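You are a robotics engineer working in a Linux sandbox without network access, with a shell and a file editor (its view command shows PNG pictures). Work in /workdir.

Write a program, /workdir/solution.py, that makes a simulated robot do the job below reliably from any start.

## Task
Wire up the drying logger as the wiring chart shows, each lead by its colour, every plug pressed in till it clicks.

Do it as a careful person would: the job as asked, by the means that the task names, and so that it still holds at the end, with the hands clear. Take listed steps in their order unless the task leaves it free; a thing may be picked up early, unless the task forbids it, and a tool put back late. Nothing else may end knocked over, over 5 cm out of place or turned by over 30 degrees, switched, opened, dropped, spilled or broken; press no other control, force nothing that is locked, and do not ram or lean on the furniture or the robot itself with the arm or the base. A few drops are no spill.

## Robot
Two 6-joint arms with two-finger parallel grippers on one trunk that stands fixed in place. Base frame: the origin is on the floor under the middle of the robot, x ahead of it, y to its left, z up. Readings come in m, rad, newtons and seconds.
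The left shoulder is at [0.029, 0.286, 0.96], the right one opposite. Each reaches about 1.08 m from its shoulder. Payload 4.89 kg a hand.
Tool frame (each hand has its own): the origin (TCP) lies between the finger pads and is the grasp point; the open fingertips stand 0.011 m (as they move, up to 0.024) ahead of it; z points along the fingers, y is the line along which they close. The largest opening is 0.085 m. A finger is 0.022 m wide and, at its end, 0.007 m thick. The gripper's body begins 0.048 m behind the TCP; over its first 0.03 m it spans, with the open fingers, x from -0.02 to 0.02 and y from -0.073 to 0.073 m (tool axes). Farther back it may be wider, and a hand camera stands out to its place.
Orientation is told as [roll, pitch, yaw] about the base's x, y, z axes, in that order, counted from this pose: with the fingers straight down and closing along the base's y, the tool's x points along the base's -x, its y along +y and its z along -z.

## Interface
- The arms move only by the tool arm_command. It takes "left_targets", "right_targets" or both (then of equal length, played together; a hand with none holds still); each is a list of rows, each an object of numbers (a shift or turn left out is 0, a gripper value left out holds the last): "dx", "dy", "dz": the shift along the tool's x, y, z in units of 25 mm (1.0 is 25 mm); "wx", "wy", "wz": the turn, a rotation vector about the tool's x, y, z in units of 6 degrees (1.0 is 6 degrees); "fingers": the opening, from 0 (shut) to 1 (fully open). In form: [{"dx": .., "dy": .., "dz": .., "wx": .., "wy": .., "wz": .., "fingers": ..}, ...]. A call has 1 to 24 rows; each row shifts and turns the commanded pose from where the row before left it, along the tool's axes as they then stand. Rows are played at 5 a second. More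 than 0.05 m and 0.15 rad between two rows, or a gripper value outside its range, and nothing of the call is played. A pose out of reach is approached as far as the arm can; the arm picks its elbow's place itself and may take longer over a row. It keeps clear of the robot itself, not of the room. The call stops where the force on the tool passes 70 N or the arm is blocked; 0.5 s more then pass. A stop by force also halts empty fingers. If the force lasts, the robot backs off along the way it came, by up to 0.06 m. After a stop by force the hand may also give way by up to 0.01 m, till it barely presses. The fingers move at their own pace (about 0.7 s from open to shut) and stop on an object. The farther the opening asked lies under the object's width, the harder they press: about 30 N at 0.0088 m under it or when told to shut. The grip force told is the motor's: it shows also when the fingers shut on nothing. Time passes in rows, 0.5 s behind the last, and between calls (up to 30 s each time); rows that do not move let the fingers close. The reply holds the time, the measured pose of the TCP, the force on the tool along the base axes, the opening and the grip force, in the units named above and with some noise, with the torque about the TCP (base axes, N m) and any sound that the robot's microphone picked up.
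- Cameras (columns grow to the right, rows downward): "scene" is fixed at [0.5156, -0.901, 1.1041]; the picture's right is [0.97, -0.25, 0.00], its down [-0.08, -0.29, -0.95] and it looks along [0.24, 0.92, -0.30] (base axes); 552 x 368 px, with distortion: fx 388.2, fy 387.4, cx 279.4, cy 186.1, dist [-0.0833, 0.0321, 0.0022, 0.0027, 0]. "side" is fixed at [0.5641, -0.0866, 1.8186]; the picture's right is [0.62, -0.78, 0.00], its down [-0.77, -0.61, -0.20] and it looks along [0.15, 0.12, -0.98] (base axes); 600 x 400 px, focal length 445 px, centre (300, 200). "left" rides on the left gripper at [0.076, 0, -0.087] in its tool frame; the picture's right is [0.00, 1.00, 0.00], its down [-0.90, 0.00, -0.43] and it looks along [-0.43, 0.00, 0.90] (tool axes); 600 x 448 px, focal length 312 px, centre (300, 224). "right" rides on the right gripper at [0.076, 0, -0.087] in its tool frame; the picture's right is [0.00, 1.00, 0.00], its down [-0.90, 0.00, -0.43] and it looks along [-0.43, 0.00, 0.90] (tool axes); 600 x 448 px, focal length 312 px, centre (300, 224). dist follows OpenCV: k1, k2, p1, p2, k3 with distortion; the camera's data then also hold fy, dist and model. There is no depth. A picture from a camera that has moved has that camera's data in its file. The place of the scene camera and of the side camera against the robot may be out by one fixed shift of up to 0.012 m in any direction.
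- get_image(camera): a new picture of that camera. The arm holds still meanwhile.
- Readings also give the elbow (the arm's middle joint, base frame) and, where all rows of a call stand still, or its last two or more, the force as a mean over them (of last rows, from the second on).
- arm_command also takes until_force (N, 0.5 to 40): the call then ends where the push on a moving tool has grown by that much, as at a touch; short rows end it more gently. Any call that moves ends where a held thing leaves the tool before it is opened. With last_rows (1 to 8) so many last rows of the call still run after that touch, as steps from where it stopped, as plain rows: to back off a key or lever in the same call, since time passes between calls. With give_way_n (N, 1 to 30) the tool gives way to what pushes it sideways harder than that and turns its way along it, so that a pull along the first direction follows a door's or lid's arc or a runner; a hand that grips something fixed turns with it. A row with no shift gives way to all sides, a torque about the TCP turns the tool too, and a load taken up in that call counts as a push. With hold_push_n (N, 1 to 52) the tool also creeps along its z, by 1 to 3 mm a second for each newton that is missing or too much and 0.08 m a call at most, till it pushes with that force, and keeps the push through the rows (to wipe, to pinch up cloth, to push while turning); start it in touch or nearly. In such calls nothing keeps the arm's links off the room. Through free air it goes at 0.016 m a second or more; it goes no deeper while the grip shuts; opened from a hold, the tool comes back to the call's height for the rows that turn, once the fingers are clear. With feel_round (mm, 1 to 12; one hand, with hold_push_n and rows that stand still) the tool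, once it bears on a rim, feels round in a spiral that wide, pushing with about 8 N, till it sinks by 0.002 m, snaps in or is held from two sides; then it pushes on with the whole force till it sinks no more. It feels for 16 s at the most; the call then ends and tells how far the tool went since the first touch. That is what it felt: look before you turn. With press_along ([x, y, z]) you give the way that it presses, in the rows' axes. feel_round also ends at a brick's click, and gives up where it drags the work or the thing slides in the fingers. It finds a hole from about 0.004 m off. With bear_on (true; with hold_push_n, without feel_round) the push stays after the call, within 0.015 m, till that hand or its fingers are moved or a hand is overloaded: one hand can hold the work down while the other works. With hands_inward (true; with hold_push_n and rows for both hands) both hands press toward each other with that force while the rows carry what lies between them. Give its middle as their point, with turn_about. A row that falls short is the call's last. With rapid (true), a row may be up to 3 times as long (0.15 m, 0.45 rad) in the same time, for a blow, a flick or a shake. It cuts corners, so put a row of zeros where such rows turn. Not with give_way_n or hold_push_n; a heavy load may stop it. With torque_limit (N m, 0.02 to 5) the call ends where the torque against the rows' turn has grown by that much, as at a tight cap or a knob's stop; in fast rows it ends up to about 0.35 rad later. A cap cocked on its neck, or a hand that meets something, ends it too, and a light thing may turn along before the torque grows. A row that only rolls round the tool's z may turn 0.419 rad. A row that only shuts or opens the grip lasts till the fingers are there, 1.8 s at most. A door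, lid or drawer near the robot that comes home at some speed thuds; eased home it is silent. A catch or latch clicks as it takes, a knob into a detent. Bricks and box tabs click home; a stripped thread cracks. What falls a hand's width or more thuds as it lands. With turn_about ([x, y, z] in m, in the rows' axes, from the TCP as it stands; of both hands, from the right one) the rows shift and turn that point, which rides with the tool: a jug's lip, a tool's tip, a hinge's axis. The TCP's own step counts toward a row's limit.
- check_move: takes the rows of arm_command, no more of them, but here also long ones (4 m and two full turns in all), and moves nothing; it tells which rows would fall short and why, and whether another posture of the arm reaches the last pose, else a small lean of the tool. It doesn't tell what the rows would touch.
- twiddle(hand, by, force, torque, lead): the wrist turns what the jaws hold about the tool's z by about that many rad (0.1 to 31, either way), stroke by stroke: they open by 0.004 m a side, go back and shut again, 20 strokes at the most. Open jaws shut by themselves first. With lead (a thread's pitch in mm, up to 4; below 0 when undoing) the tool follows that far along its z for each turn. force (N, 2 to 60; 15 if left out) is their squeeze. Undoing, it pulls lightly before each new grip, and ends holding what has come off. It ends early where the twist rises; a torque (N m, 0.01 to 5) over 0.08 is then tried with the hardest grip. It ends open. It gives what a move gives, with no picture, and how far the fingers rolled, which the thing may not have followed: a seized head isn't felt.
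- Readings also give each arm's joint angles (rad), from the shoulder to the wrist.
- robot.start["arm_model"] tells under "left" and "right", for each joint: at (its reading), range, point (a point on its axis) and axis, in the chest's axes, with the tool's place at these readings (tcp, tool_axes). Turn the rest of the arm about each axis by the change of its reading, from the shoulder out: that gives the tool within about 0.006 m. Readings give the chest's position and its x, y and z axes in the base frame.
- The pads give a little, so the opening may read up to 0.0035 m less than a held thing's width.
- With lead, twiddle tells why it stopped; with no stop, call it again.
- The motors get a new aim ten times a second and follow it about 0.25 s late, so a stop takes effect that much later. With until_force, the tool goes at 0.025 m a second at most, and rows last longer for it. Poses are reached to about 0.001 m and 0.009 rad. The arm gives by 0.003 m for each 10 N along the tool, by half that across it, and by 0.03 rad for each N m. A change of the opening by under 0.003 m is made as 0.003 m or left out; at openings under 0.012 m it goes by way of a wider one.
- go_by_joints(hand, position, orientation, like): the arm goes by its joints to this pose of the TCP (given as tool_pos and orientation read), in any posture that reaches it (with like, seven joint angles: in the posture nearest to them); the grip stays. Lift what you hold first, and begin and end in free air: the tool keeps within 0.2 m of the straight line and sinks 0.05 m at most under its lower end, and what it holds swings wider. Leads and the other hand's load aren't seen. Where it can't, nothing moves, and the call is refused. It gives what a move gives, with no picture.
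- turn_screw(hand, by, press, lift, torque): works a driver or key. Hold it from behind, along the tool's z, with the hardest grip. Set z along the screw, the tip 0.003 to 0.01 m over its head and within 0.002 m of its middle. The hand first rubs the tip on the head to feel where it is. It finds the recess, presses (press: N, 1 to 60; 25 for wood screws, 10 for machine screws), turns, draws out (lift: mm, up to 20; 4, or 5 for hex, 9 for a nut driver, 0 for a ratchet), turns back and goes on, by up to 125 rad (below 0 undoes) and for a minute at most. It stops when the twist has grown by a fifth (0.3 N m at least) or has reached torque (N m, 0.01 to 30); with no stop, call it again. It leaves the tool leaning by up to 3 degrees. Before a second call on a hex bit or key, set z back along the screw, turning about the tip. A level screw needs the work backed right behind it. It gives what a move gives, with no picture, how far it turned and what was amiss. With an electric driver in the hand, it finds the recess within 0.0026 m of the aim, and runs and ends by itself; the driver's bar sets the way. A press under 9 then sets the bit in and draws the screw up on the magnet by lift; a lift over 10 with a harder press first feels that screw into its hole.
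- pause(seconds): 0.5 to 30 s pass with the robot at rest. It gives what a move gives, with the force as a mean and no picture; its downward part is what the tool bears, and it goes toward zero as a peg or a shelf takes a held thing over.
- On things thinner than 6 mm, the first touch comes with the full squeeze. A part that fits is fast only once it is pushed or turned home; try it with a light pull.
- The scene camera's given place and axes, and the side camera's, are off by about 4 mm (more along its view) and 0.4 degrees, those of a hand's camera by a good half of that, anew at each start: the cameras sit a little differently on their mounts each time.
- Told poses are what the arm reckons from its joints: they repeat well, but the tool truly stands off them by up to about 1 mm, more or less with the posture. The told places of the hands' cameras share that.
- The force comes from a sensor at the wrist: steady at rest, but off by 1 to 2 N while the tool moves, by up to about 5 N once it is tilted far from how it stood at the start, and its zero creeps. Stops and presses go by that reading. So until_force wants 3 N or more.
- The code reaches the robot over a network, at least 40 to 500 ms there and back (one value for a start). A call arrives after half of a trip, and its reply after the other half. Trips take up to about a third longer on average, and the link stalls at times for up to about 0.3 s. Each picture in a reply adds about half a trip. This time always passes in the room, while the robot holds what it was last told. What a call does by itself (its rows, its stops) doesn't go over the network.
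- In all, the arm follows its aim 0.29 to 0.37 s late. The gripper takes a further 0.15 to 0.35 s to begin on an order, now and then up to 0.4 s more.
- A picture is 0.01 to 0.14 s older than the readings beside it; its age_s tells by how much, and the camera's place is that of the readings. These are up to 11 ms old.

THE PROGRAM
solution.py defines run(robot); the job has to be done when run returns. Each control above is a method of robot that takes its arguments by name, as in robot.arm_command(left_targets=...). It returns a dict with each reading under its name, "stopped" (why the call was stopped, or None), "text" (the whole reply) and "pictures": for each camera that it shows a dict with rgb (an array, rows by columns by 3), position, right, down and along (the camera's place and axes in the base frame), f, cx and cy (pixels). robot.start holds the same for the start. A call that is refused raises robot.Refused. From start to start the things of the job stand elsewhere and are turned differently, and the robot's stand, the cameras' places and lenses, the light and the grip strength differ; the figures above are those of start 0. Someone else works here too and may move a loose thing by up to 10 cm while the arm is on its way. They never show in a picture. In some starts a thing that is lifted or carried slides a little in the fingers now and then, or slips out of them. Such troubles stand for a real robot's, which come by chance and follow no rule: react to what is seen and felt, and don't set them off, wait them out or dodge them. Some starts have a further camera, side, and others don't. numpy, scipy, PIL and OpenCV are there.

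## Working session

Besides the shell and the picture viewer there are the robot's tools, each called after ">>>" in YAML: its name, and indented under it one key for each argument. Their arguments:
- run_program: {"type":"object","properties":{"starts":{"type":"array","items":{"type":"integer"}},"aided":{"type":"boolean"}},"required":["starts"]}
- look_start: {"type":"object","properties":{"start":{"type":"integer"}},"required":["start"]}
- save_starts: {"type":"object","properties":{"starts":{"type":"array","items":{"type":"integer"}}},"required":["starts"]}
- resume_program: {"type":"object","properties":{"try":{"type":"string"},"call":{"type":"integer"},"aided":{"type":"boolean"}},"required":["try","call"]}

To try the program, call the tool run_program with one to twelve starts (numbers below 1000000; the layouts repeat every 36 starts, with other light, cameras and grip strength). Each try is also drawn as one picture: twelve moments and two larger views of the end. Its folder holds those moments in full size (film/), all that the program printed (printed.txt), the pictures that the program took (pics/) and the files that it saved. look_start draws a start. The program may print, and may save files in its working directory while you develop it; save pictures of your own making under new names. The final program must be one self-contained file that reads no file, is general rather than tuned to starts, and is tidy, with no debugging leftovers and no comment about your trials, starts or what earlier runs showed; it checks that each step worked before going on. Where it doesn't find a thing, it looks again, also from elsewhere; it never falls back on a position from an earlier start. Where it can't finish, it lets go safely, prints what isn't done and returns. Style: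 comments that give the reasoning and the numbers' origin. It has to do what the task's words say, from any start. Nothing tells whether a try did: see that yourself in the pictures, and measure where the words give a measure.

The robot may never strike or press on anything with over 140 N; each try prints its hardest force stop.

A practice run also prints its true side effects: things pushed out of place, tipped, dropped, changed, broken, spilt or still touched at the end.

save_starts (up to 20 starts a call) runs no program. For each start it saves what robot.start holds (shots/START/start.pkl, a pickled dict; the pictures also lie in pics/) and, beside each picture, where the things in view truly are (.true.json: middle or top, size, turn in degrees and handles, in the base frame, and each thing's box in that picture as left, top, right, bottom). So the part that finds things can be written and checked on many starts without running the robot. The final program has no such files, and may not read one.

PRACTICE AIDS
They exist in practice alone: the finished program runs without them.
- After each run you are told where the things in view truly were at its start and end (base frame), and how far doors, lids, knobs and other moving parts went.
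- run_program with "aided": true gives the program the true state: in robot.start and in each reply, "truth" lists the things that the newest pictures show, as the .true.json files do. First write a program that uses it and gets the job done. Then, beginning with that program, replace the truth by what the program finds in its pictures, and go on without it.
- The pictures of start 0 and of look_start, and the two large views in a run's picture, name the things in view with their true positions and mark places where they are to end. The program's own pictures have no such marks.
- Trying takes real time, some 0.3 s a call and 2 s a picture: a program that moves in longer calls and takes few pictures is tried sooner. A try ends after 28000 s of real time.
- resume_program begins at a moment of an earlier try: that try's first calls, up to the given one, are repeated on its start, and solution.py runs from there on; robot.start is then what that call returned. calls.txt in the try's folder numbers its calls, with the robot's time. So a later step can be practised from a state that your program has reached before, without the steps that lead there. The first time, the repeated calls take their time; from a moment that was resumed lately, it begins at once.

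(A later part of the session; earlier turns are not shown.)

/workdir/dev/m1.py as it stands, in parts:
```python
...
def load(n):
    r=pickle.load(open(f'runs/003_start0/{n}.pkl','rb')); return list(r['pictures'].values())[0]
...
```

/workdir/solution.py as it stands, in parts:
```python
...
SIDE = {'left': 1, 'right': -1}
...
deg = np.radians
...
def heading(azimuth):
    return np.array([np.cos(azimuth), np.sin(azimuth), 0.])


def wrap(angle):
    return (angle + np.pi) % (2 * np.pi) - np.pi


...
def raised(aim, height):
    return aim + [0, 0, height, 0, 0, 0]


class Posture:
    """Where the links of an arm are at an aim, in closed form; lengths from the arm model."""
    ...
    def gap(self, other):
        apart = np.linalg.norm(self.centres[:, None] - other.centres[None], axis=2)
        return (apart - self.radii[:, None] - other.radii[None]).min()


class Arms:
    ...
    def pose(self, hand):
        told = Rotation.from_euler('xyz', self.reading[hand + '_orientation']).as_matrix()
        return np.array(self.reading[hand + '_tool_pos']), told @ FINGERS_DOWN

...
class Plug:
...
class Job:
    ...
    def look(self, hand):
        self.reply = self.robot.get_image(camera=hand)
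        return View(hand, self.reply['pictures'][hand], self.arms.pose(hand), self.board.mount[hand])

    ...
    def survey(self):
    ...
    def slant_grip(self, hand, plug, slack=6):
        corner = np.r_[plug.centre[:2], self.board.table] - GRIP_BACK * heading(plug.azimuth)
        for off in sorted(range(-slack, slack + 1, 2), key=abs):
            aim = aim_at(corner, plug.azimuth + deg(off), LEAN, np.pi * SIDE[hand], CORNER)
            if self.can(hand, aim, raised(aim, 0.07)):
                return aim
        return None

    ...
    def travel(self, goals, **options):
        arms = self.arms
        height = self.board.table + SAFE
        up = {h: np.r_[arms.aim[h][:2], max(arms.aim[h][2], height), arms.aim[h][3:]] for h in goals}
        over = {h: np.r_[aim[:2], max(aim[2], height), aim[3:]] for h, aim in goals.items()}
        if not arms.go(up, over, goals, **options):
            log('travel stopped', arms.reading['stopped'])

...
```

```bash
cd /workdir && cat src/g_job.py dev/aided.py
```

```text
# ---------------------------------------------------------------- the job

CHART = {'green': ('BOOK', 'IN 1'), 'blue': ('AIR', 'IN 4'), 'white': ('IN 3', 'DRIP'),
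         'yellow': ('OUT 1', 'FAN'), 'red': ('OUT 2', 'ALARM')}
LEAN = deg(45)
CORNER = np.array([-0.011, 0., 0.0235])
FINGERTIP = np.array([0., 0., 0.0235])
GRIP_BACK = 0.007
AXIS_HEIGHT = 0.0056
TIP = 0.028
PICK_OPENING = 0.024
SAFE = 0.2


class Plug:
    def __init__(self, colour, centre, azimuth):
        self.colour, self.centre, self.azimuth = colour, np.array(centre), azimuth

    def __repr__(self):
        return f'{self.colour}{np.round(self.centre, 4)}@{np.degrees(self.azimuth):.0f}'


class Job:
    def __init__(self, robot):
        self.robot, self.arms, self.board = robot, Arms(robot), Board()
        self.held = {}
        self.touch_error = {hand: 0. for hand in SIDE}

    def look(self, hand):
        self.reply = self.robot.get_image(camera=hand)
        return View(hand, self.reply['pictures'][hand], self.arms.pose(hand), self.board.mount[hand])

    def mirrored(self, x, y, z, azimuth, lean, roll):
        return {hand: np.array([x, y * s, z, deg(azimuth) * s, deg(lean), deg(roll) * s]) for hand, s in SIDE.items()}

    def survey(self):
        views = []
        for aim in [(0.73, 0.22, 1.05, 0, 0, 0), (0.83, 0.28, 0.93, 0, 0, 0), (0.80, 0.13, 0.93, -20, 25, 0),
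                    (0.80, 0.16, 0.87, 0, 45, 0)]:
            self.arms.go(self.mirrored(*aim))
            views += [self.look(hand) for hand in SIDE]
        self.arms.go(self.mirrored(0.76, 0.2, 0.95, 0, 45, 0), self.mirrored(0.76, 0.2, 0.95, 5, 45, 180),
                     self.mirrored(0.80, 0.14, 0.85, 0, 45, 180), fingers=PICK_OPENING)
        views += [self.look(hand) for hand in SIDE]
        self.board.locate(views[:4])
        for view in views:
            self.board.add(view, 0.009)
        self.board.fit()
        log('board', self.board.pose, self.board.mount)

    def fits_room(self, posture):
        x, y, z = (posture.centres[1:] - self.board.pose[:3]).T
        r = posture.radii[1:]
        beside = (x + r > -0.42) & (np.abs(y + 0.022) + r > 0.58)
        table = (x + r > -0.3) & (z - r < 0.002)
        modules = (x + r > 0.03) & (z - r < 0.12)
        return posture.reachable() and not (beside | table | modules).any()

    def can(self, hand, *aims):
        return all(self.fits_room(Posture(hand, aim)) for aim in aims)

    def slant_grip(self, hand, plug, slack=6):
        corner = np.r_[plug.centre[:2], self.board.table] - GRIP_BACK * heading(plug.azimuth)
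        for off in sorted(range(-slack, slack + 1, 2), key=abs):
            aim = aim_at(corner, plug.azimuth + deg(off), LEAN, np.pi * SIDE[hand], CORNER)
            if self.can(hand, aim, raised(aim, 0.07)):
                return aim
        return None

    def top_grip(self, hand, plug, goal=None):
        """Aims that take the plug from straight above where it lies and at its goal."""
        best = None
        for flip in (-2, -1, 0, 1, 2):
            aims = []
            for p in (plug, goal or plug):
                yaw = plug.azimuth + wrap(p.azimuth - plug.azimuth) + flip * np.pi
                aims.append(aim_at(np.r_[p.centre[:2], self.board.table + 0.002], 0, 0, -yaw, FINGERTIP))
            if all(self.can(hand, aim, raised(aim, 0.07)) for aim in aims):
                cost = abs(aims[0][5]) + abs(aims[1][5])
                if best is None or cost < best[0]:
                    best = cost, aims

    def parking(self, hand):
        s = SIDE[hand]
        return np.array([0.52, 0.42 * s, 1.08, deg(20) * s, deg(20), deg(120) * s])

    def travel(self, goals, **options):
        arms = self.arms
        height = self.board.table + SAFE
        up = {h: np.r_[arms.aim[h][:2], max(arms.aim[h][2], height), arms.aim[h][3:]] for h in goals}
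        over = {h: np.r_[aim[:2], max(aim[2], height), aim[3:]] for h, aim in goals.items()}
        if not arms.go(up, over, goals, **options):
            log('travel stopped', arms.reading['stopped'])

    def park(self, hand):
        if np.abs(self.arms.aim[hand] - self.parking(hand)).max() > 1e-6:
            self.travel({hand: self.parking(hand)})

    def shift(self, hand, plug, goal):
        arms = self.arms
        take, put = self.top_grip(hand, plug, goal)
        log('shift', hand, plug, '->', goal)
        self.travel({hand: raised(take, 0.05)}, fingers=PICK_OPENING)
        arms.go({hand: raised(take, 0.015)})
        arms.go({hand: take}, pace=0.005, until_force=6)
        arms.grip([hand], 0)
        log('  width', arms.opening(hand))
        arms.go({hand: raised(take, 0.02)}, {hand: raised(put, 0.02)}, pace=0.02)
        arms.go({hand: put}, pace=0.005, until_force=6)
        arms.grip([hand], PICK_OPENING)
        arms.go({hand: raised(put, 0.06)}, pace=0.02)

    def staging_place(self, mover, taker, plug, partner):
        options = []
        for dx, dy, az in itertools.product(np.arange(-0.08, 0.05, 0.02), np.arange(-0.2, 0.21, 0.02), range(-40, 41, 10)):
            centre = plug.centre + [dx, dy, 0]
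            cost = np.hypot(dx, dy) / 0.1 + abs(wrap(deg(az) - plug.azimuth)) / deg(30)
            if not -0.2 < centre[0] - self.board.pose[0] < -0.08:
                continue
            if partner is not None and not 0.05 < (centre - partner)[1] * SIDE[taker] < 0.22:
                continue
            options.append((cost, Plug(plug.colour, centre, deg(az))))
        for _, goal in sorted(options, key=lambda o: o[0]):
            if all(self.slant_grip(taker, Plug(goal.colour, goal.centre, goal.azimuth + deg(d)), 0) is not None
                   for d in (-10, 10)) and self.top_grip(mover, plug, goal):
                return goal
        return None

    def pick(self, hand, plug):
        arms = self.arms
        aim = self.slant_grip(hand, plug)
        self.travel({hand: raised(aim, 0.05)}, fingers=PICK_OPENING)
        plug = self.sight(hand, plug)
        aim = self.slant_grip(hand, plug)
        if aim is None:
            return False
        arms.go({hand: raised(aim, 0.015)})
        arms.go({hand: raised(aim, 0.003)}, pace=0.006)
        touched = not arms.nudge(hand, [0, 0, -0.008], pace=0.001, until_force=3)
        place, axes = arms.pose(hand)
        floor = (place + axes @ CORNER)[2]
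        log('pick', hand, plug, touched, 'floor', floor - self.board.table, arms.force(hand))
        arms.go({hand: raised(aim, floor - self.board.table + 0.0006)})
        arms.grip([hand], 0)
        place, axes = arms.pose(hand)
        way = axes.T @ heading(plug.azimuth) * [1, 0, 1]
        centre = axes.T @ (np.r_[plug.centre[:2], floor + AXIS_HEIGHT] - place) * [1, 0, 1]
        self.held[hand] = centre + TIP * way / np.linalg.norm(way)
        log('  width', arms.opening(hand), arms.reading[hand + '_grip_force'], 'tip', self.held[hand])
        arms.go({hand: raised(aim, 0.025)}, pace=0.012)
        return True

    def make_room(self, hand, plug):
        """Moves the hand that holds a plug just so far aside that the other gets at its plug."""
        arms, other, s = self.arms, OTHER[hand], SIDE[hand]
        aims = [self.slant_grip(other, plug)]
        if aims[0] is None:
            aims = [self.slant_grip(other, Plug(plug.colour, plug.centre, deg(az)), 0) for az in range(-40, 41, 10)]
            aims = [min((a for a in aims if a is not None), key=lambda a: abs(a[3] - plug.azimuth), default=None)]
            aims += (self.top_grip(other, plug) or [])[:1]
        postures = [Posture(other, raised(a, h)) for a in aims if a is not None for h in (0, 0.06, 0.12, 0.18)]
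        now = arms.aim[hand]
        centre = now[:3] + axes_of(now) @ CORNER
        options = []
        for dx, dy, az, roll in itertools.product((-0.04, 0, 0.04), np.arange(0, 0.25, 0.02), range(-45, 46, 15), (180, 160, 140)):
            place = np.r_[centre[:2] + [dx, dy * s], self.board.table + 0.035]
            if np.linalg.norm(place - plug.centre) < 0.24 and place[0] < self.board.pose[0] - 0.07:
                cost = np.hypot(dx, dy) / 0.1 + abs(deg(az) - now[3]) / deg(60) + (180 - roll) / 60
                options.append((cost, aim_at(place, deg(az), LEAN, deg(roll) * s, CORNER)))
        for _, aim in sorted(options, key=lambda o: o[0]):
            posture = Posture(hand, aim)
            if self.fits_room(posture) and all(posture.gap(p) > 0.025 for p in postures):
                log('make room', hand, aim - now)
                arms.go({hand: aim}, pace=0.015)
                return True
        log('no room')
        return False

    def take_both(self, colour):
        pair = dict(zip(SIDE, sorted(self.plugs_of(colour), key=lambda p: -p.centre[1])))
        middle = np.mean([p.centre[1] for p in pair.values()])
        first = 'right' if middle > 0 else 'left'
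        second = OTHER[first]
        if self.slant_grip(first, pair[first]) is None and self.slant_grip(second, pair[second]) is not None and abs(middle) < 0.08:
            first, second = second, first
        log('lead', pair, 'first', first)
        for _ in range(4):
            if self.slant_grip(first, pair[first]) is None:
                mover = 'left' if pair[first].centre[1] > 0 else 'right'
                self.park(OTHER[mover])
                self.shift(mover, pair[first], self.staging_place(mover, first, pair[first], pair[second].centre))
                pair = {h: self.sight(mover, p, True, h) for h, p in pair.items()}
                log('  now', pair)
                continue
            self.park(second)
            if self.pick(first, pair[first]):
                break
        plug = pair[second]
        for _ in range(4):
            self.make_room(first, plug)
            plug = self.sight(first, plug)
            log('  other', plug)
            if self.slant_grip(second, plug) is None:
                self.make_room(first, plug)
                held = self.arms.aim[first][:3]
                self.shift(second, plug, self.staging_place(second, second, plug, held))
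                plug = self.sight(second, plug)
                log('  now', plug)
                continue
            self.make_room(first, plug)
            if self.pick(second, plug):
                break

    def over(self, hand, name, height, lean=LEAN):
        return aim_at(self.board.socket(name) + height * UP, deg(-10) * SIDE[hand], lean, 0, self.held[hand])

    def carry(self, colour):
        arms, board = self.arms, self.board
        names = dict(zip(SIDE, CHART[colour]))
        height = board.table + 0.2
        up = {h: np.r_[arms.aim[h][:2], height, arms.aim[h][3:]] for h in SIDE}
        middle = np.mean([board.socket(n)[1] for n in names.values()])
        ready = {h: np.array([board.pose[0] - 0.12, middle + 0.12 * s, height, 0, LEAN, deg(140) * s]) for h, s in SIDE.items()}
        rolled = {h: np.array([board.pose[0] - 0.1, middle + 0.14 * s, height, deg(-10) * s, LEAN, 0]) for h, s in SIDE.items()}
        arms.go(up, ready, pace=0.025); self.show('ready')
        arms.go(rolled, pace=0.025); self.show('rolled')
        arms.go({h: self.over(h, n, 0.08) for h, n in names.items()}, pace=0.025)
        self.seen = {}
        for h, n in names.items():
            ring = find_ring(self.look(h), board.socket(n), 0.005)
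            log('ring', h, n, None if ring is None else (ring - board.socket(n)) * 1000)
            self.seen[h] = board.socket(n) if ring is None else ring
        arms.go({h: self.over(h, n, 0.012) for h, n in names.items()}, pace=0.025); self.show('over')

    def tip(self, hand):
        place, axes = self.arms.pose(hand)
        return place + axes @ self.held[hand]

    def insert(self, hand, name):
        arms = self.arms
        socket = self.seen[hand]
        for off in (0, 0.002, -0.002, 0.004, -0.004):
            aim = aim_at(socket + 0.003 * UP + off * heading(deg(-10) * SIDE[hand]), deg(-10) * SIDE[hand], LEAN, 0, self.held[hand])
            arms.go({hand: aim}, pace=0.005)
            self.look(hand)
            log('  at', (self.tip(hand) - socket) * 1000, self.true_tip(hand))
            arms.nudge(hand, [0, 0, -0.012], pace=0.001, until_force=3)
            depth = (socket - self.tip(hand))[2]
            log('  peck', off, (self.tip(hand) - socket) * 1000, arms.force(hand))
            if depth > 0.002:
                break
        else:
            return False
        for push in (8, 8, 8, 8, 8, 8):
            arms.nudge(hand, [0, 0, -0.02], pace=0.002, until_force=push)
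            log('  push', (self.tip(hand) - socket) * 1000, arms.force(hand), arms.reading.get('heard'))
            if 'snap' in str(arms.reading.get('heard')):
                break
        for _ in range(3):
            if arms.force(hand)[2] < 3:
                break
            arms.nudge(hand, [0, 0, 0.0004 * (arms.force(hand)[2] - 1)])
            log('  unload', (self.tip(hand) - socket) * 1000, arms.force(hand))
        return True

    def release(self):
        arms = self.arms
        arms.grip(SIDE, PICK_OPENING)
        back = {h: np.r_[arms.aim[h][:3] - 0.06 * axes_of(arms.aim[h])[:, 2], arms.aim[h][3:]] for h in SIDE}
        arms.go(back, pace=0.012); self.show('back')
        arms.go({h: aim + [-0.08, 0, 0.1, 0, 0, 0] for h, aim in back.items()}, pace=0.025); self.show('done')
        self.held = {}

    def wire(self, colour):
        self.take_both(colour); self.show('held')
        self.carry(colour)
        for hand, name in zip(SIDE, CHART[colour]):
            log('insert', hand, name, self.insert(hand, name))
        self.release()

import pickle, traceback
np.set_printoptions(precision=4, suppress=True, linewidth=200)
_LOG = open('log.txt', 'w')
def log(*a): print(*a, file=_LOG, flush=True)
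def truth_plugs(reply, colour):
    return [t for t in reply.get('truth', []) if t['name'] == colour + ' plug']
def as_plug(t): return Plug(t['name'][:-5], np.array(t['centre']) - 0.002 * heading(deg(t['yaw'] + 90)), wrap(deg(t['yaw'] + 90)))
class Aided(Job):
    def plugs_of(self, colour):
        self.reply = self.robot.get_image(camera='scene')
        return [as_plug(t) for t in truth_plugs(self.reply, colour)]
    def sight(self, hand, plug, by_side=False, side=None):
        self.look(hand)
        ts = [t for t in truth_plugs(self.reply, plug.colour) if t['centre'][2] < 0.762]
        log('   truth', [(t['centre'], t['yaw'] + 90, t['tilt']) for t in truth_plugs(self.reply, plug.colour)])
        ps = [as_plug(t) for t in ts]
        if by_side: return max(ps, key=lambda p: p.centre[1] * SIDE[side])
        return min(ps, key=lambda p: np.linalg.norm(p.centre - plug.centre))
    def true_tip(self, hand):
        ts = [t for t in self.reply['truth'] if 'plug' in t['name']]
        t = min(ts, key=lambda t: np.linalg.norm(t['centre'] - self.tip(hand) - 0.026 * UP))
        return np.round((t['centre'] - self.tip(hand) - 0.026 * UP) * 1000, 1), t['tilt']
    def show(self, name):
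        self.n = getattr(self, 'n', 0) + 1
        r = self.robot.get_image(camera='side')
        cv2.imwrite(f's{self.n:02d}_{name}.png', r['pictures']['side']['rgb'][..., ::-1])
def run(robot):
    j = Aided(robot)
    try:
        j.survey()
        for c in ORDER: j.wire(c)
        j.travel({h: j.parking(h) for h in SIDE}); j.show('end')
    except Exception:
        log(traceback.format_exc())
ORDER = ['white', 'green', 'red', 'blue', 'yellow']
```

```bash
cd /workdir && ls runs/009_start4 | head -60 && cat dev/sheet.py && tail -45 runs/009_start4/log.txt | cut -c1-220
```

```text
calls.txt
film
film.png
log.txt
pics
printed.txt
s01_held.png
s02_ready.png
s03_rolled.png
s04_over.png
s05_back.png
s06_done.png
s07_held.png
s08_ready.png
s09_rolled.png
s10_over.png
s11_back.png
s12_done.png
s13_held.png
s14_ready.png
s15_rolled.png
s16_over.png
s17_back.png
s18_done.png
s19_held.png
s20_ready.png
s21_rolled.png
s22_over.png
s23_back.png
s24_done.png
s25_held.png
s26_ready.png
s27_rolled.png
s28_over.png
s29_back.png
s30_done.png
s31_end.png
solution.py
import sys, cv2, numpy as np, glob
def sheet(ims, name, cols=3, scale=1.0, labels=None):
    ims=[cv2.resize(i,None,fx=scale,fy=scale,interpolation=cv2.INTER_CUBIC if scale>1 else cv2.INTER_AREA) for i in ims]
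    if labels:
        for i,l in zip(ims,labels): cv2.putText(i,str(l),(3,15),0,0.5,(0,255,255),1)
    h=max(i.shape[0] for i in ims); w=max(i.shape[1] for i in ims)
    cols=min(cols,len(ims))
    while len(ims)%cols: ims.append(np.zeros((h,w,3),np.uint8))
    ims=[cv2.copyMakeBorder(i,0,h-i.shape[0],0,w-i.shape[1],0) for i in ims]
    cv2.imwrite(name,np.vstack([np.hstack(ims[i:i+cols]) for i in range(0,len(ims),cols)]))
if __name__=='__main__':
    out,cols,scale=sys.argv[1],int(sys.argv[2]),float(sys.argv[3])
    fs=sys.argv[4:]
    sheet([cv2.imread(f) for f in fs],out,cols,scale,[f.split('/')[-1][:-4] for f in fs])
  at [1.333  0.7457 2.6989] (array([-0.6, -0. ,  0.6]), 1)
  peck 0.002 [ 1.3543 -0.1195 -3.7411] [ 1.3 -1.4 -2.1]
  push [ 1.2164 -0.0751 -9.0824] [ 2.4 -0.8 -1.8] None
  push [ 1.2127  0.022  -9.1423] [ 1.5 -0.9 -1.7] None
  push [ 1.2514 -0.0176 -9.2623] [ 2.2 -0.6 -0.4] None
  push [ 1.1539 -0.0919 -9.4227] [ 3.1 -0.9 -0.2] None
  push [ 1.1539 -0.0919 -9.4227] [ 3.4 -0.4  0.2] None
  push [ 1.1539 -0.0919 -9.5227] [ 3.1 -0.6  0.4] None
insert right IN 4 True
lead {'left': yellow[ 0.806  -0.3291  0.746 ]@3, 'right': yellow[ 0.809  -0.3851  0.746 ]@3} first left
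shift right yellow[ 0.806  -0.3291  0.746 ]@3 -> yellow[ 0.766  -0.2691  0.746 ]@0
  width 0.0129
   truth [([0.769, -0.269, 0.747], 16.0, 90), ([0.811, -0.385, 0.747], 1.0, 90)]
   truth [([0.769, -0.269, 0.747], 16.0, 90), ([0.811, -0.385, 0.747], 1.0, 90)]
  now {'left': yellow[ 0.7671 -0.2696  0.747 ]@16, 'right': yellow[ 0.809 -0.385  0.747]@1}
   truth [([0.769, -0.269, 0.747], 16.0, 90), ([0.811, -0.385, 0.747], 1.0, 90)]
pick left yellow[ 0.7671 -0.2696  0.747 ]@16 True floor 0.0007988841341327602 [1.  1.9 2.8]
  width 0.0129 36.0 tip [ 0.0174 -0.      0.0445]
make room left [ 0.0001  0.0641  0.01   -0.4712  0.      0.    ]
   truth [([0.768, -0.213, 0.781], -15.0, 90), ([0.808, -0.383, 0.747], -26.0, 90)]
  other yellow[ 0.8062 -0.3821  0.747 ]@-26
make room left [0.   0.02 0.   0.   0.   0.  ]
   truth [([0.769, -0.193, 0.779], -15.0, 90), ([0.807, -0.381, 0.747], -31.0, 90)]
pick right yellow[ 0.8053 -0.38    0.747 ]@-31 True floor 0.0005723601869543904 [ 1.4 -0.1  1.1]
  width 0.0129 36.0 tip [0.0171 0.     0.0451]
ring left OUT 1 [-0.0082 -0.1937  0.    ]
ring right FAN [0.2434 0.286  0.    ]
  at [-0.0838 -0.3294  2.6245] (array([-0.7,  0.7,  0.7]), 1)
  peck 0 [ 0.5011 -0.8171 -3.0757] [2.  1.9 2.2]
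  push [ 0.471  -0.8258 -8.9375] [2.1 1.9 2.3] None
  push [ 0.4486 -0.7902 -9.2989] [2.9 2.  2.2] None
  push [ 0.4809 -0.9034 -9.6987] [2.4 2.  1.4] None
  push [ 0.5518 -0.9061 -9.6602] [3.4 2.4 1.4] None
  push [ 0.5486 -0.8902 -9.7989] [3.8 2.1 1.4] None
  push [ 0.4553 -0.8522 -9.7989] [4.  2.1 1.6] None
insert left OUT 1 True
  at [0.036  0.4574 3.0864] (array([-0.7, -0.6,  0.2]), 0)
  peck 0 [ 0.4385 -0.4161 -3.8742] [ 2.7 -0.3 -1.8]
  push [ 0.6562 -0.2827 -8.0749] [ 2.1 -0.6 -0.4] None
  push [ 0.6629 -0.322  -8.5749] [ 3.6 -0.3 -1.1] None
  push [ 0.6473 -0.2331 -8.5751] [ 2.4 -0.5 -0.2] None
  push [ 0.6181 -0.2289 -8.5352] [ 2.4 -0.6 -0.4] None
  push [ 0.6215 -0.2486 -8.5352] [ 1.9 -0.4 -0.4] None
  push [ 0.4215 -0.3486 -8.7352] [ 1.7  0.2 -0.4] None
insert right FAN True
```

```bash
cd /workdir/runs/009_start4 && python ../../dev/sheet.py ../../v/a.png 3 1.0 s01_held.png s02_ready.png s03_rolled.png s04_over.png s05_back.png s06_done.png && python ../../dev/sheet.py ../../v/b.png 3 1.0 s16_over.png s17_back.png s18_done.png s28_over.png s29_back.png s31_end.png
```

```text
(no output)
```

View /workdir/v/a.png

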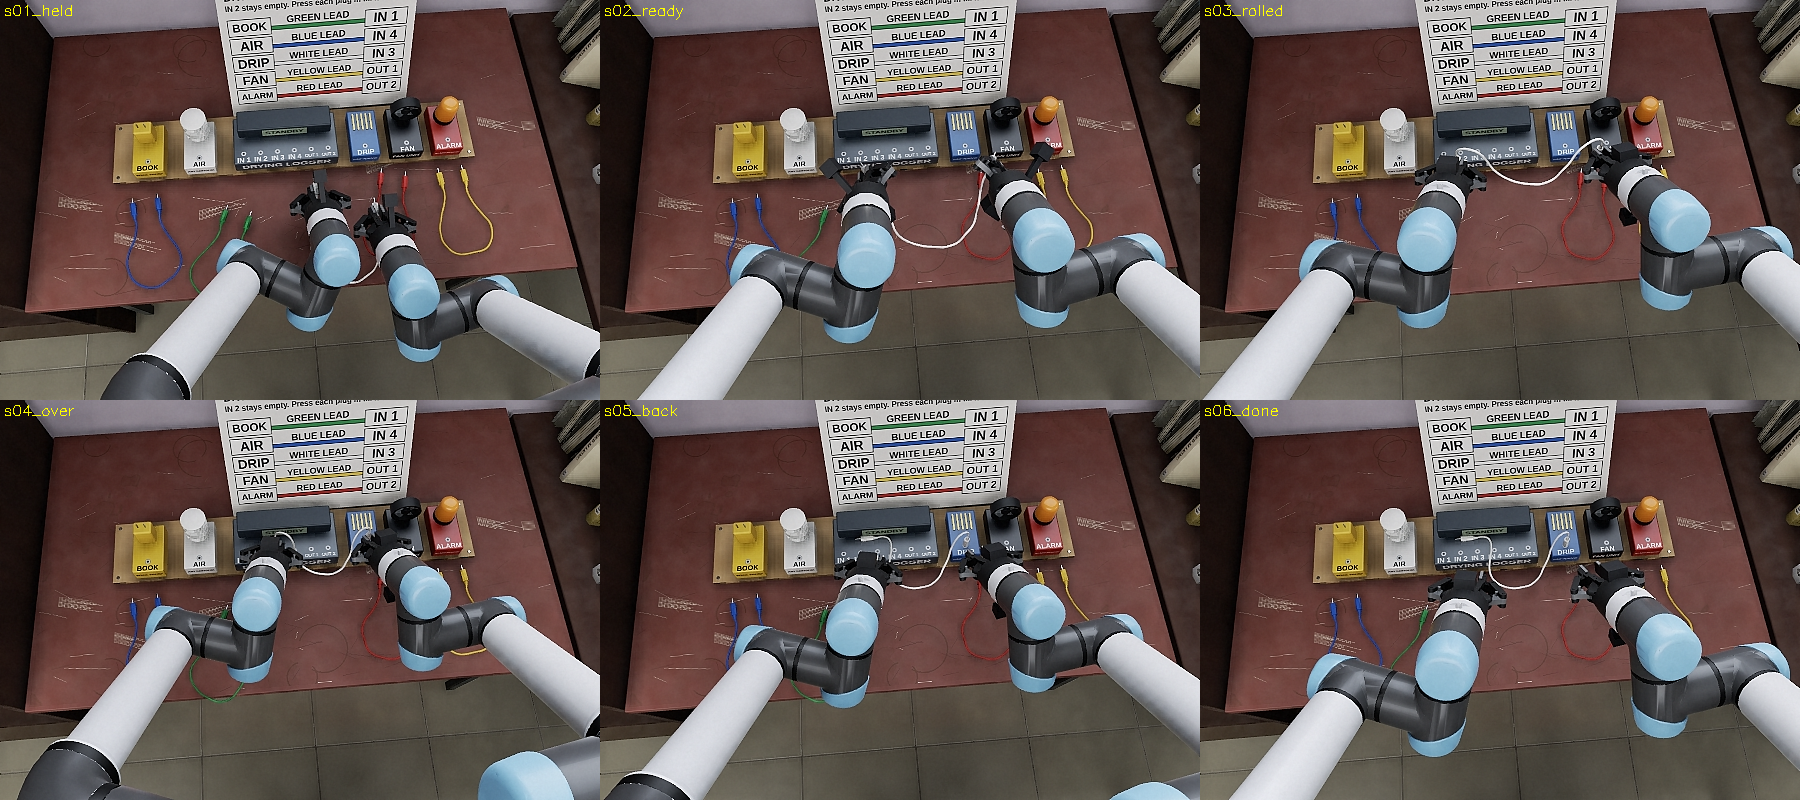

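View /workdir/v/b.png

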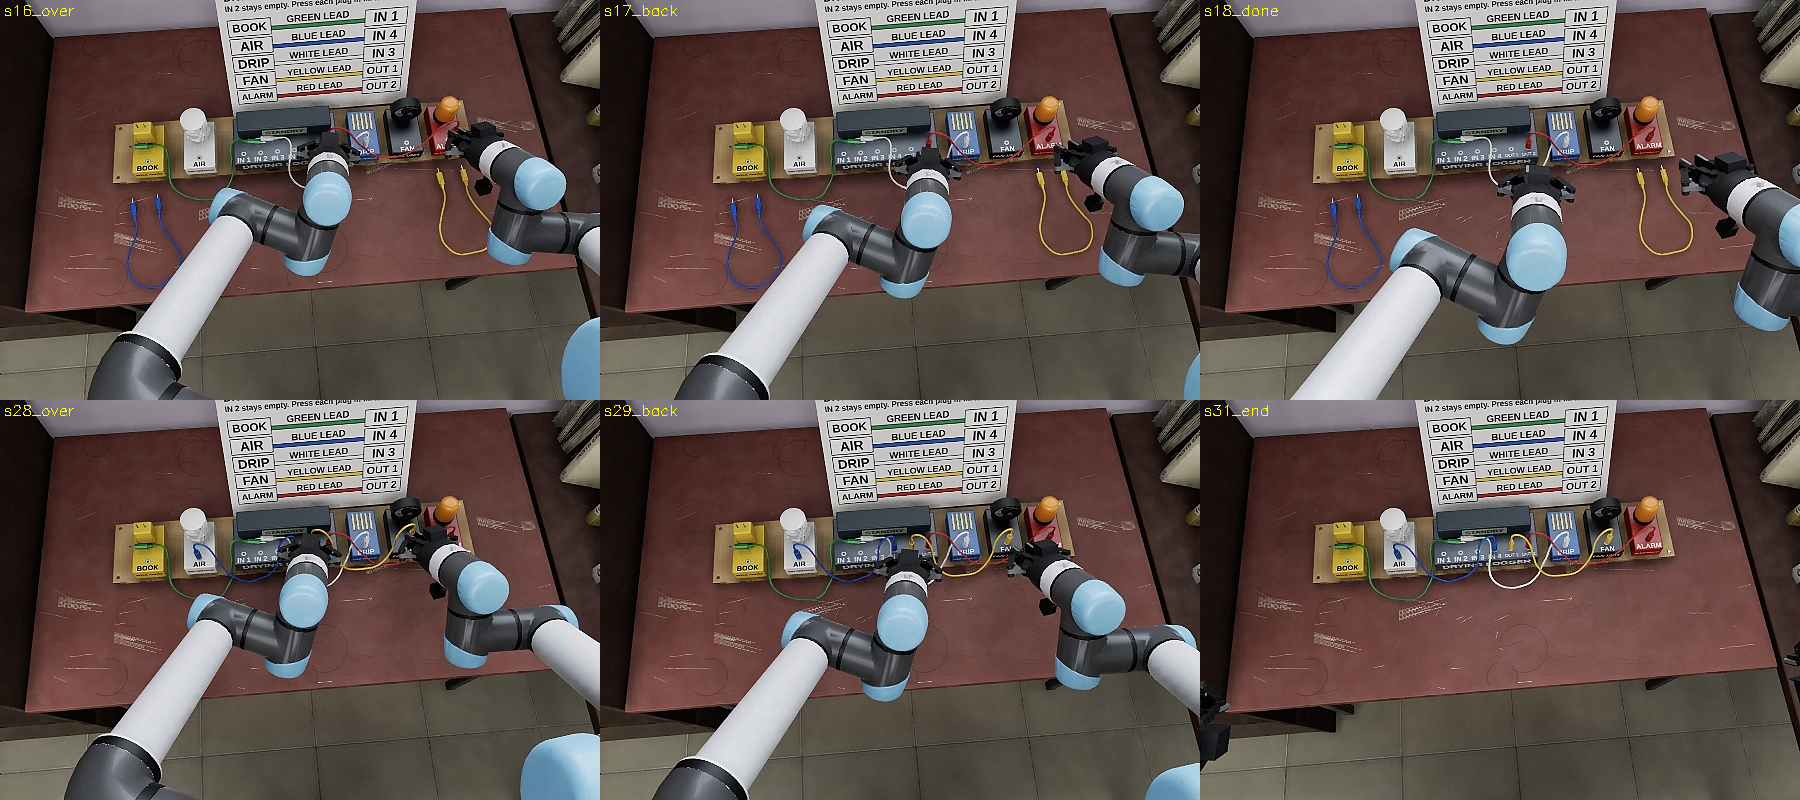

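```bash
cd /workdir/runs/009_start4 && ls pics | grep -v json | tr '\n' ' '; echo; head -c 1500 calls.txt; grep -n -E "at \[|ring|insert|peck" log.txt | cut -c1-140
```

```text
000_left.png 000_right.png 000_scene.png 000_side.png 002_left.png 003_right.png 005_left.png 006_right.png 009_left.png 010_right.png 012_left.png 013_right.png 017_left.png 018_right.png 019_scene.png 023_right.png 032_right.png 036_left.png 045_side.png 047_side.png 050_side.png 052_left.png 053_right.png 055_side.png 057_left.png 061_left.png 064_left.png 068_left.png 071_left.png 075_right.png 087_side.png 090_side.png 091_scene.png 098_right.png 107_right.png 111_left.png 119_side.png 122_side.png 124_side.png 126_left.png 127_right.png 130_side.png 132_left.png 135_left.png 138_left.png 142_left.png 145_left.png 148_right.png 152_right.png 155_right.png 158_right.png 162_right.png 166_side.png 168_side.png 169_scene.png 175_left.png 184_left.png 187_right.png 195_side.png 197_side.png 199_side.png 202_left.png 203_right.png 205_side.png 207_left.png 217_right.png 227_side.png 229_side.png 230_scene.png 242_left.png 243_left.png 249_right.png 257_right.png 261_left.png 268_side.png 270_side.png 273_side.png 275_left.png 276_right.png 278_side.png 280_left.png 290_right.png 293_right.png 304_side.png 306_side.png 307_scene.png 319_right.png 320_right.png 324_left.png 333_left.png 336_right.png 343_side.png 345_side.png 348_side.png 350_left.png 351_right.png 353_side.png 355_left.png 364_right.png 375_side.png 377_side.png 380_side.png 
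1 1.9 s arm_command
2 2.0 s get_image
3 2.2 s get_image
4 4.0 s arm_command
5 4.1 s get_image
6 4.3 s get_image
7 6.5 s arm_command
8 6.5 s get_image
9 6.7 s get_image
10 8.8 s arm_command
11 8.9 s get_image
12 9.1 s get_image
13 14.8 s arm_command
14 17.2 s arm_command
15 17.3 s get_image
16 17.4 s get_image
17 19.0 s get_image
18 23.6 s arm_command
19 26.5 s arm_command
20 26.7 s get_image
21 27.6 s arm_command
22 29.0 s arm_command
23 30.8 s arm_command
24 31.7 s arm_command
25 33.0 s arm_command
26 34.4 s arm_command
27 36.3 s arm_command
28 36.5 s get_image
29 37.6 s arm_command
30 42.4 s arm_command
31 42.5 s get_image
32 43.5 s arm_command
33 44.8 s arm_command
34 46.6 s arm_command
35 47.7 s arm_command
36 49.3 s arm_command
37 50.4 s arm_command
38 50.5 s get_image
39 53.9 s arm_command
40 54.0 s get_image
41 59.0 s arm_command
42 59.1 s get_image
43 60.7 s arm_command
44 60.8 s get_image
45 61.0 s get_image
46 62.4 s arm_command
47 62.5 s get_image
48 63.6 s arm_command
49 63.7 s get_image
50 65.6 s arm_command
51 66.5 s arm_command
52 66.6 s get_image
53 68.4 s arm_command
54 69.3 s arm_command
55 69.4 s get_image
56 71.2 s arm_command
57 72.4 s arm_command
58 72.5 s get_image
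59 74.3 s arm_command
60 75.4 s arm_command
61 75.5 s get_image
62 77.2 s arm_command
63 78.3 s arm_command
64 78.4 s get_image
65 81.1 s arm_command
66 83.1 s arm_command
67 84.7 s arm_command
68 86.1 s arm_command
69 87.6 s arm_command
70 89.1 s arm_command
71 90.6 s arm_command
72 92.1 s a13:ring left IN 3 [ 0.0218 -0.2656  0.    ]
14:ring right DRIP [0.0494 0.4527 0.    ]
15:  at [-0.6975 -0.0095  2.1092] (array([-0.2,  0.4, -0.8]), 1)
16:  peck 0 [-0.2667 -0.4858 -0.7714] [2.7 1.8 1.1]
17:  at [1.7025 0.3903 3.7353] (array([-0.6,  1. , -1.5]), 1)
18:  peck 0.002 [0.9869 0.0024 0.1354] [1.6 1.  1. ]
19:  at [-1.4063  0.341   3.7091] (array([-0.5,  1.1, -2.4]), 0)
20:  peck -0.002 [-1.1063  0.241   0.9091] [3.  1.9 1.3]
21:  at [ 3.7937 -0.059   2.5091] (array([-0.7,  0.5, -2.2]), 0)
22:  peck 0.004 [3.6937 0.041  1.1091] [2.8 2.  0.8]
23:  at [-3.6063  0.541   3.3091] (array([-0.3,  0.9, -2. ]), 0)
24:  peck -0.004 [-3.4063  0.441   1.0091] [2.8 0.9 1.4]
25:insert left IN 3 False
26:  at [0.6605 0.327  3.1706] (array([-0.3,  0.4,  0.1]), 0)
27:  peck 0 [ 0.7605 -0.173  -4.2294] [ 2.2 -1.7 -1. ]
34:insert right DRIP True
46:ring left BOOK [ 0.0712 -0.1334  0.    ]
47:ring right IN 1 [-0.4076  0.3755  0.    ]
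48:  at [0.4838 0.2075 3.549 ] (array([-0.9,  1.1, -2.3]), 1)
49:  peck 0 [ 0.1838 -0.1925  0.149 ] [1.8 1.2 0.9]
50:  at [1.4292 0.7524 3.1298] (array([-0.8,  0.5, -1.8]), 1)
51:  peck 0.002 [1.2132 0.4637 1.1298] [2.3 1.1 0.6]
52:  at [-1.5513 -0.164   3.3046] (array([-0.8,  0.4, -2. ]), 1)
53:  peck -0.002 [-1.3794 -0.2679  0.4438] [2.7 1.1 1.2]
54:  at [ 3.7838 -0.5925  3.549 ] (array([-0.2,  0.9, -2.3]), 0)
55:  peck 0.004 [ 3.6275 -0.5     1.2683] [2.5 1.8 1.7]
56:  at [-3.2591  1.4209  3.2876] (array([-0.1,  0.9, -2. ]), 0)
57:  peck -0.004 [-3.2591  1.3209  1.5876] [2.4 1.3 1.6]
58:insert left BOOK False
59:  at [-0.3759 -0.005   3.5111] (array([-0.2, -0.2, -0.2]), 0)
60:  peck 0 [ 0.0676 -0.0976 -1.7698] [ 1.8 -0.5  0.2]
61:  at [1.8811 0.0328 3.1733] (array([-0.5, -0.3,  0.1]), 0)
62:  peck 0.002 [ 1.5748  0.1704 -1.9267] [ 1.  -0.9 -0.9]
63:  at [-2.4324 -0.0976  3.3302] (array([-0.2, -0.1, -0.1]), 0)
64:  peck -0.002 [-2.2172 -0.6858 -0.5701] [ 0.9 -1.  -0.2]
65:  at [4.4241 1.195  3.1111] (array([-1. , -0.4,  0.2]), 0)
66:  peck 0.004 [ 4.4676  1.0024 -0.5698] [ 1.5  0.  -1.1]
67:  at [-3.4252 -0.3296  2.9733] (array([-1.2,  0.1,  0.3]), 0)
68:  peck -0.004 [-3.3818 -0.2215 -0.8077] [ 1.5 -0.4 -0.2]
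69:insert right IN 1 False
81:ring left OUT 2 [ 0.3444 -0.2685  0.    ]
82:ring right ALARM [0.2551 0.3641 0.    ]
83:  at [-0.2488  0.1987  2.8125] (array([0.2, 1.2, 0.5]), 1)
84:  peck 0 [ 0.1379 -0.2167 -2.4496] [3.1 0.6 1.8]
91:insert left OUT 2 True
92:  at [ 0.2981 -0.4487  3.4946] (array([-0.9,  0.2, -0.2]), 0)
93:  peck 0 [ 0.7488 -0.0632 -2.3894] [ 3.4 -0.2 -1.4]
99:insert right ALARM True
116:ring left AIR [ 0.1635 -0.3355  0.    ]
117:ring right IN 4 [-0.5232  0.4364  0.    ]
118:  at [ 0.18   -0.7413  2.6785] (array([-0.5,  1.2, -0.4]), 1)
119:  peck 0 [ 0.18   -0.2413 -3.4215] [3.2 1.5 1.3]
126:insert left AIR True
127:  at [ 0.2168 -0.1736  3.1584] (array([-0.5, -0.1,  0.1]), 1)
128:  peck 0 [ 0.5168 -0.0736 -1.9416] [ 2.2 -0.7 -0.3]
129:  at [1.333  0.7457 2.6989] (array([-0.6, -0. ,  0.6]), 1)
130:  peck 0.002 [ 1.3543 -0.1195 -3.7411] [ 1.3 -1.4 -2.1]
137:insert right IN 4 True
154:ring left OUT 1 [-0.0082 -0.1937  0.    ]
155:ring right FAN [0.2434 0.286  0.    ]
156:  at [-0.0838 -0.3294  2.6245] (array([-0.7,  0.7,  0.7]), 1)
157:  peck 0 [ 0.5011 -0.8171 -3.0757] [2.  1.9 2.2]
164:insert left OUT 1 True
165:  at [0.036  0.4574 3.0864] (array([-0.7, -0.6,  0.2]), 0)
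166:  peck 0 [ 0.4385 -0.4161 -3.8742] [ 2.7 -0.3 -1.8]
173:insert right FAN True
```

```bash
cd /workdir/runs/009_start4/pics && python ../../../dev/sheet.py ../../../v/a.png 3 1.0 052_left.png 057_left.png 075_right.png 132_left.png 148_right.png 207_left.png 280_left.png 355_left.png 364_right.png
```

```text
(no output)
```

View /workdir/v/a.png

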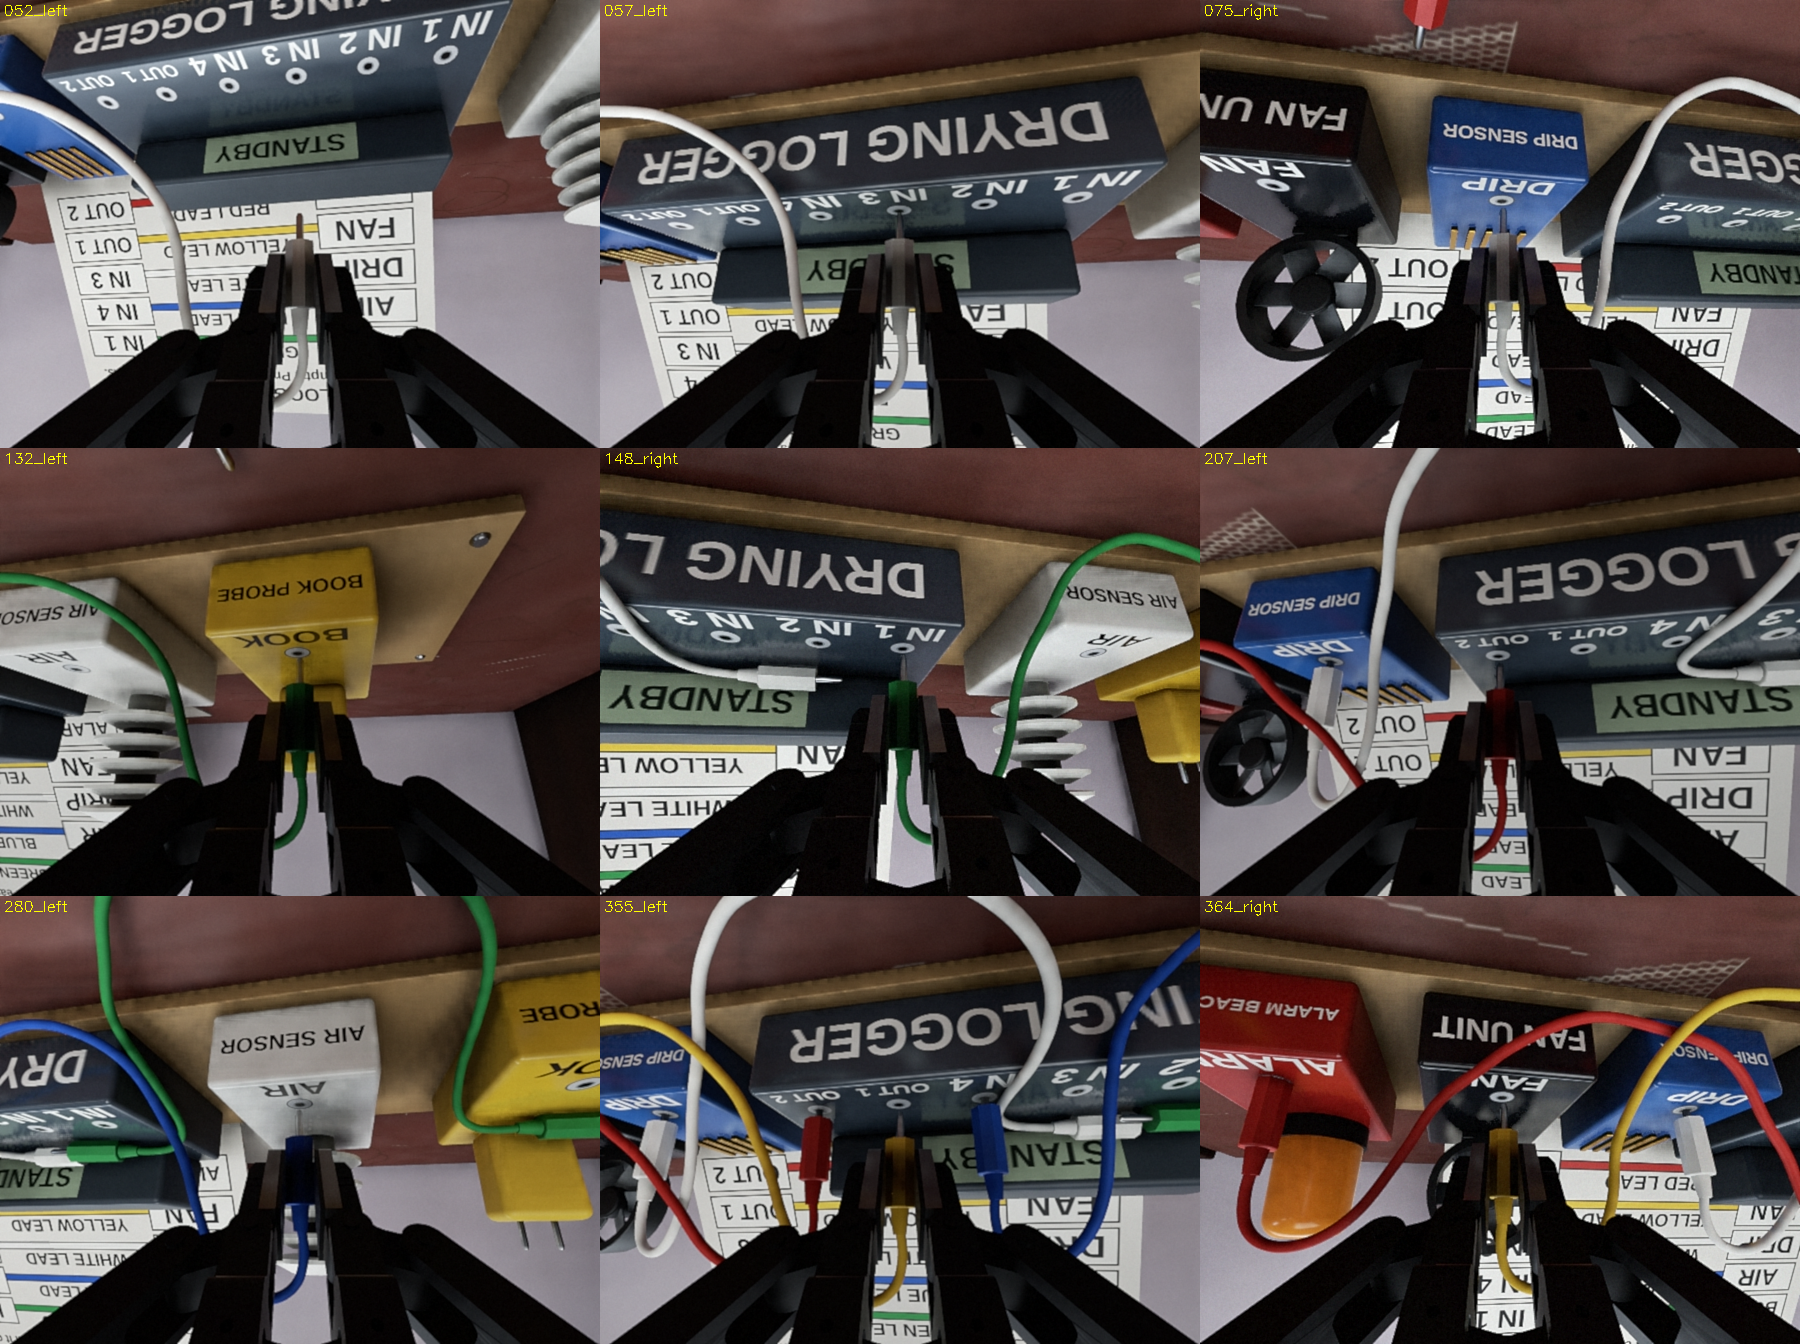

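```bash
cd /workdir && python - <<'E'
import json,glob
for s in range(36):
    f=glob.glob(f'shots/{s}/pics/*scene*.true.json')[0]
    t=json.load(open(f)); t=t if isinstance(t,list) else t.get('things',t)
    odd=[(x['name'],x['centre'],x.get('tilt')) for x in t if 'plug' in x['name'] and (x.get('tilt')!=90 or x['centre'][2]>0.7475)]
    if odd: print(s,odd)
print(t[0],t[1])
E
cat > dev/collect.py <<'E'

import pickle, traceback
def as_plug(t): return Plug(t['name'][:-5], np.array(t['centre']) - 0.002 * heading(deg(t['yaw'] + 90)), wrap(deg(t['yaw'] + 90)))
def run(robot):
    global log
    log = lambda *a: None
    j = Job(robot); out = []
    def snap(h, tag):
        j.look(h); out.append((tag, h, j.reply['pictures'][h], j.arms.pose(h), j.reply['truth']))
    j.survey()
    b = j.board.pose
    truth = robot.get_image(camera='scene')['truth']
    plugs = sorted([as_plug(t) for t in truth if 'plug' in t['name']], key=lambda p: -p.centre[1])
    for k in (0, 2, 3):
        goals = {}
        for h, p in (('left', plugs[k]), ('right', plugs[9 - k])):
            for d in sorted(range(-60, 61, 5), key=abs):
                aim = j.slant_grip(h, Plug(p.colour, p.centre, p.azimuth + deg(d)), 0)
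                if aim is not None: goals[h] = raised(aim, 0.05); break
        if len(goals) == 2 and Posture('left', goals['left']).gap(Posture('right', goals['right'])) > 0.05:
            j.travel(goals)
            for h in SIDE: snap(h, 'close')
    j.travel({h: np.array([b[0] - 0.175, b[1] - 0.03 + 0.22 * s, b[2] + 0.275, 0, 0, 0]) for h, s in SIDE.items()})
    for h in SIDE: snap(h, 'over')
    pickle.dump((b, j.board.mount, truth, out), open('data.pkl', 'wb'))
E
cat src/*.py dev/collect.py > solution.py
```

```text
0 [('green plug', [0.814, 0.035, 0.747], 88)]
2 [('green plug', [0.752, 0.149, 0.747], 89)]
5 [('white plug', [0.781, 0.023, 0.747], 88)]
8 [('white plug', [0.803, -0.039, 0.747], 89)]
16 [('green plug', [0.763, 0.103, 0.747], 88)]
18 [('blue plug', [0.742, 0.265, 0.747], 89)]
19 [('green plug', [0.809, 0.107, 0.747], 88)]
23 [('red plug', [0.788, -0.124, 0.747], 89)]
24 [('blue plug', [0.765, 0.267, 0.747], 88)]
25 [('green plug', [0.746, 0.098, 0.747], 89)]
27 [('red plug', [0.706, -0.106, 0.747], 88)]
28 [('red plug', [0.79, -0.22, 0.747], 89)]
29 [('yellow plug', [0.731, -0.254, 0.747], 88)]
33 [('yellow plug', [0.753, -0.299, 0.747], 88)]
34 [('red plug', [0.773, -0.094, 0.747], 88)]
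35 [('green plug', [0.801, 0.204, 0.747], 88)]
{'name': 'green lead', 'centre': [0.703, 0.14, 0.743], 'corners': [[0.778, 0.197, 0.748], [0.652, 0.18, 0.742], [0.654, 0.087, 0.742], [0.8, 0.142, 0.746]], 'top_z': 0.748, 'box': [280, 163, 331, 188]} {'name': 'green plug', 'centre': [0.801, 0.204, 0.747], 'size': [0.013, 0.013, 0.052], 'yaw': -73.0, 'tilt': 88, 'foot_top_z': [0.739, 0.755], 'box': [329, 166, 344, 169]}
```

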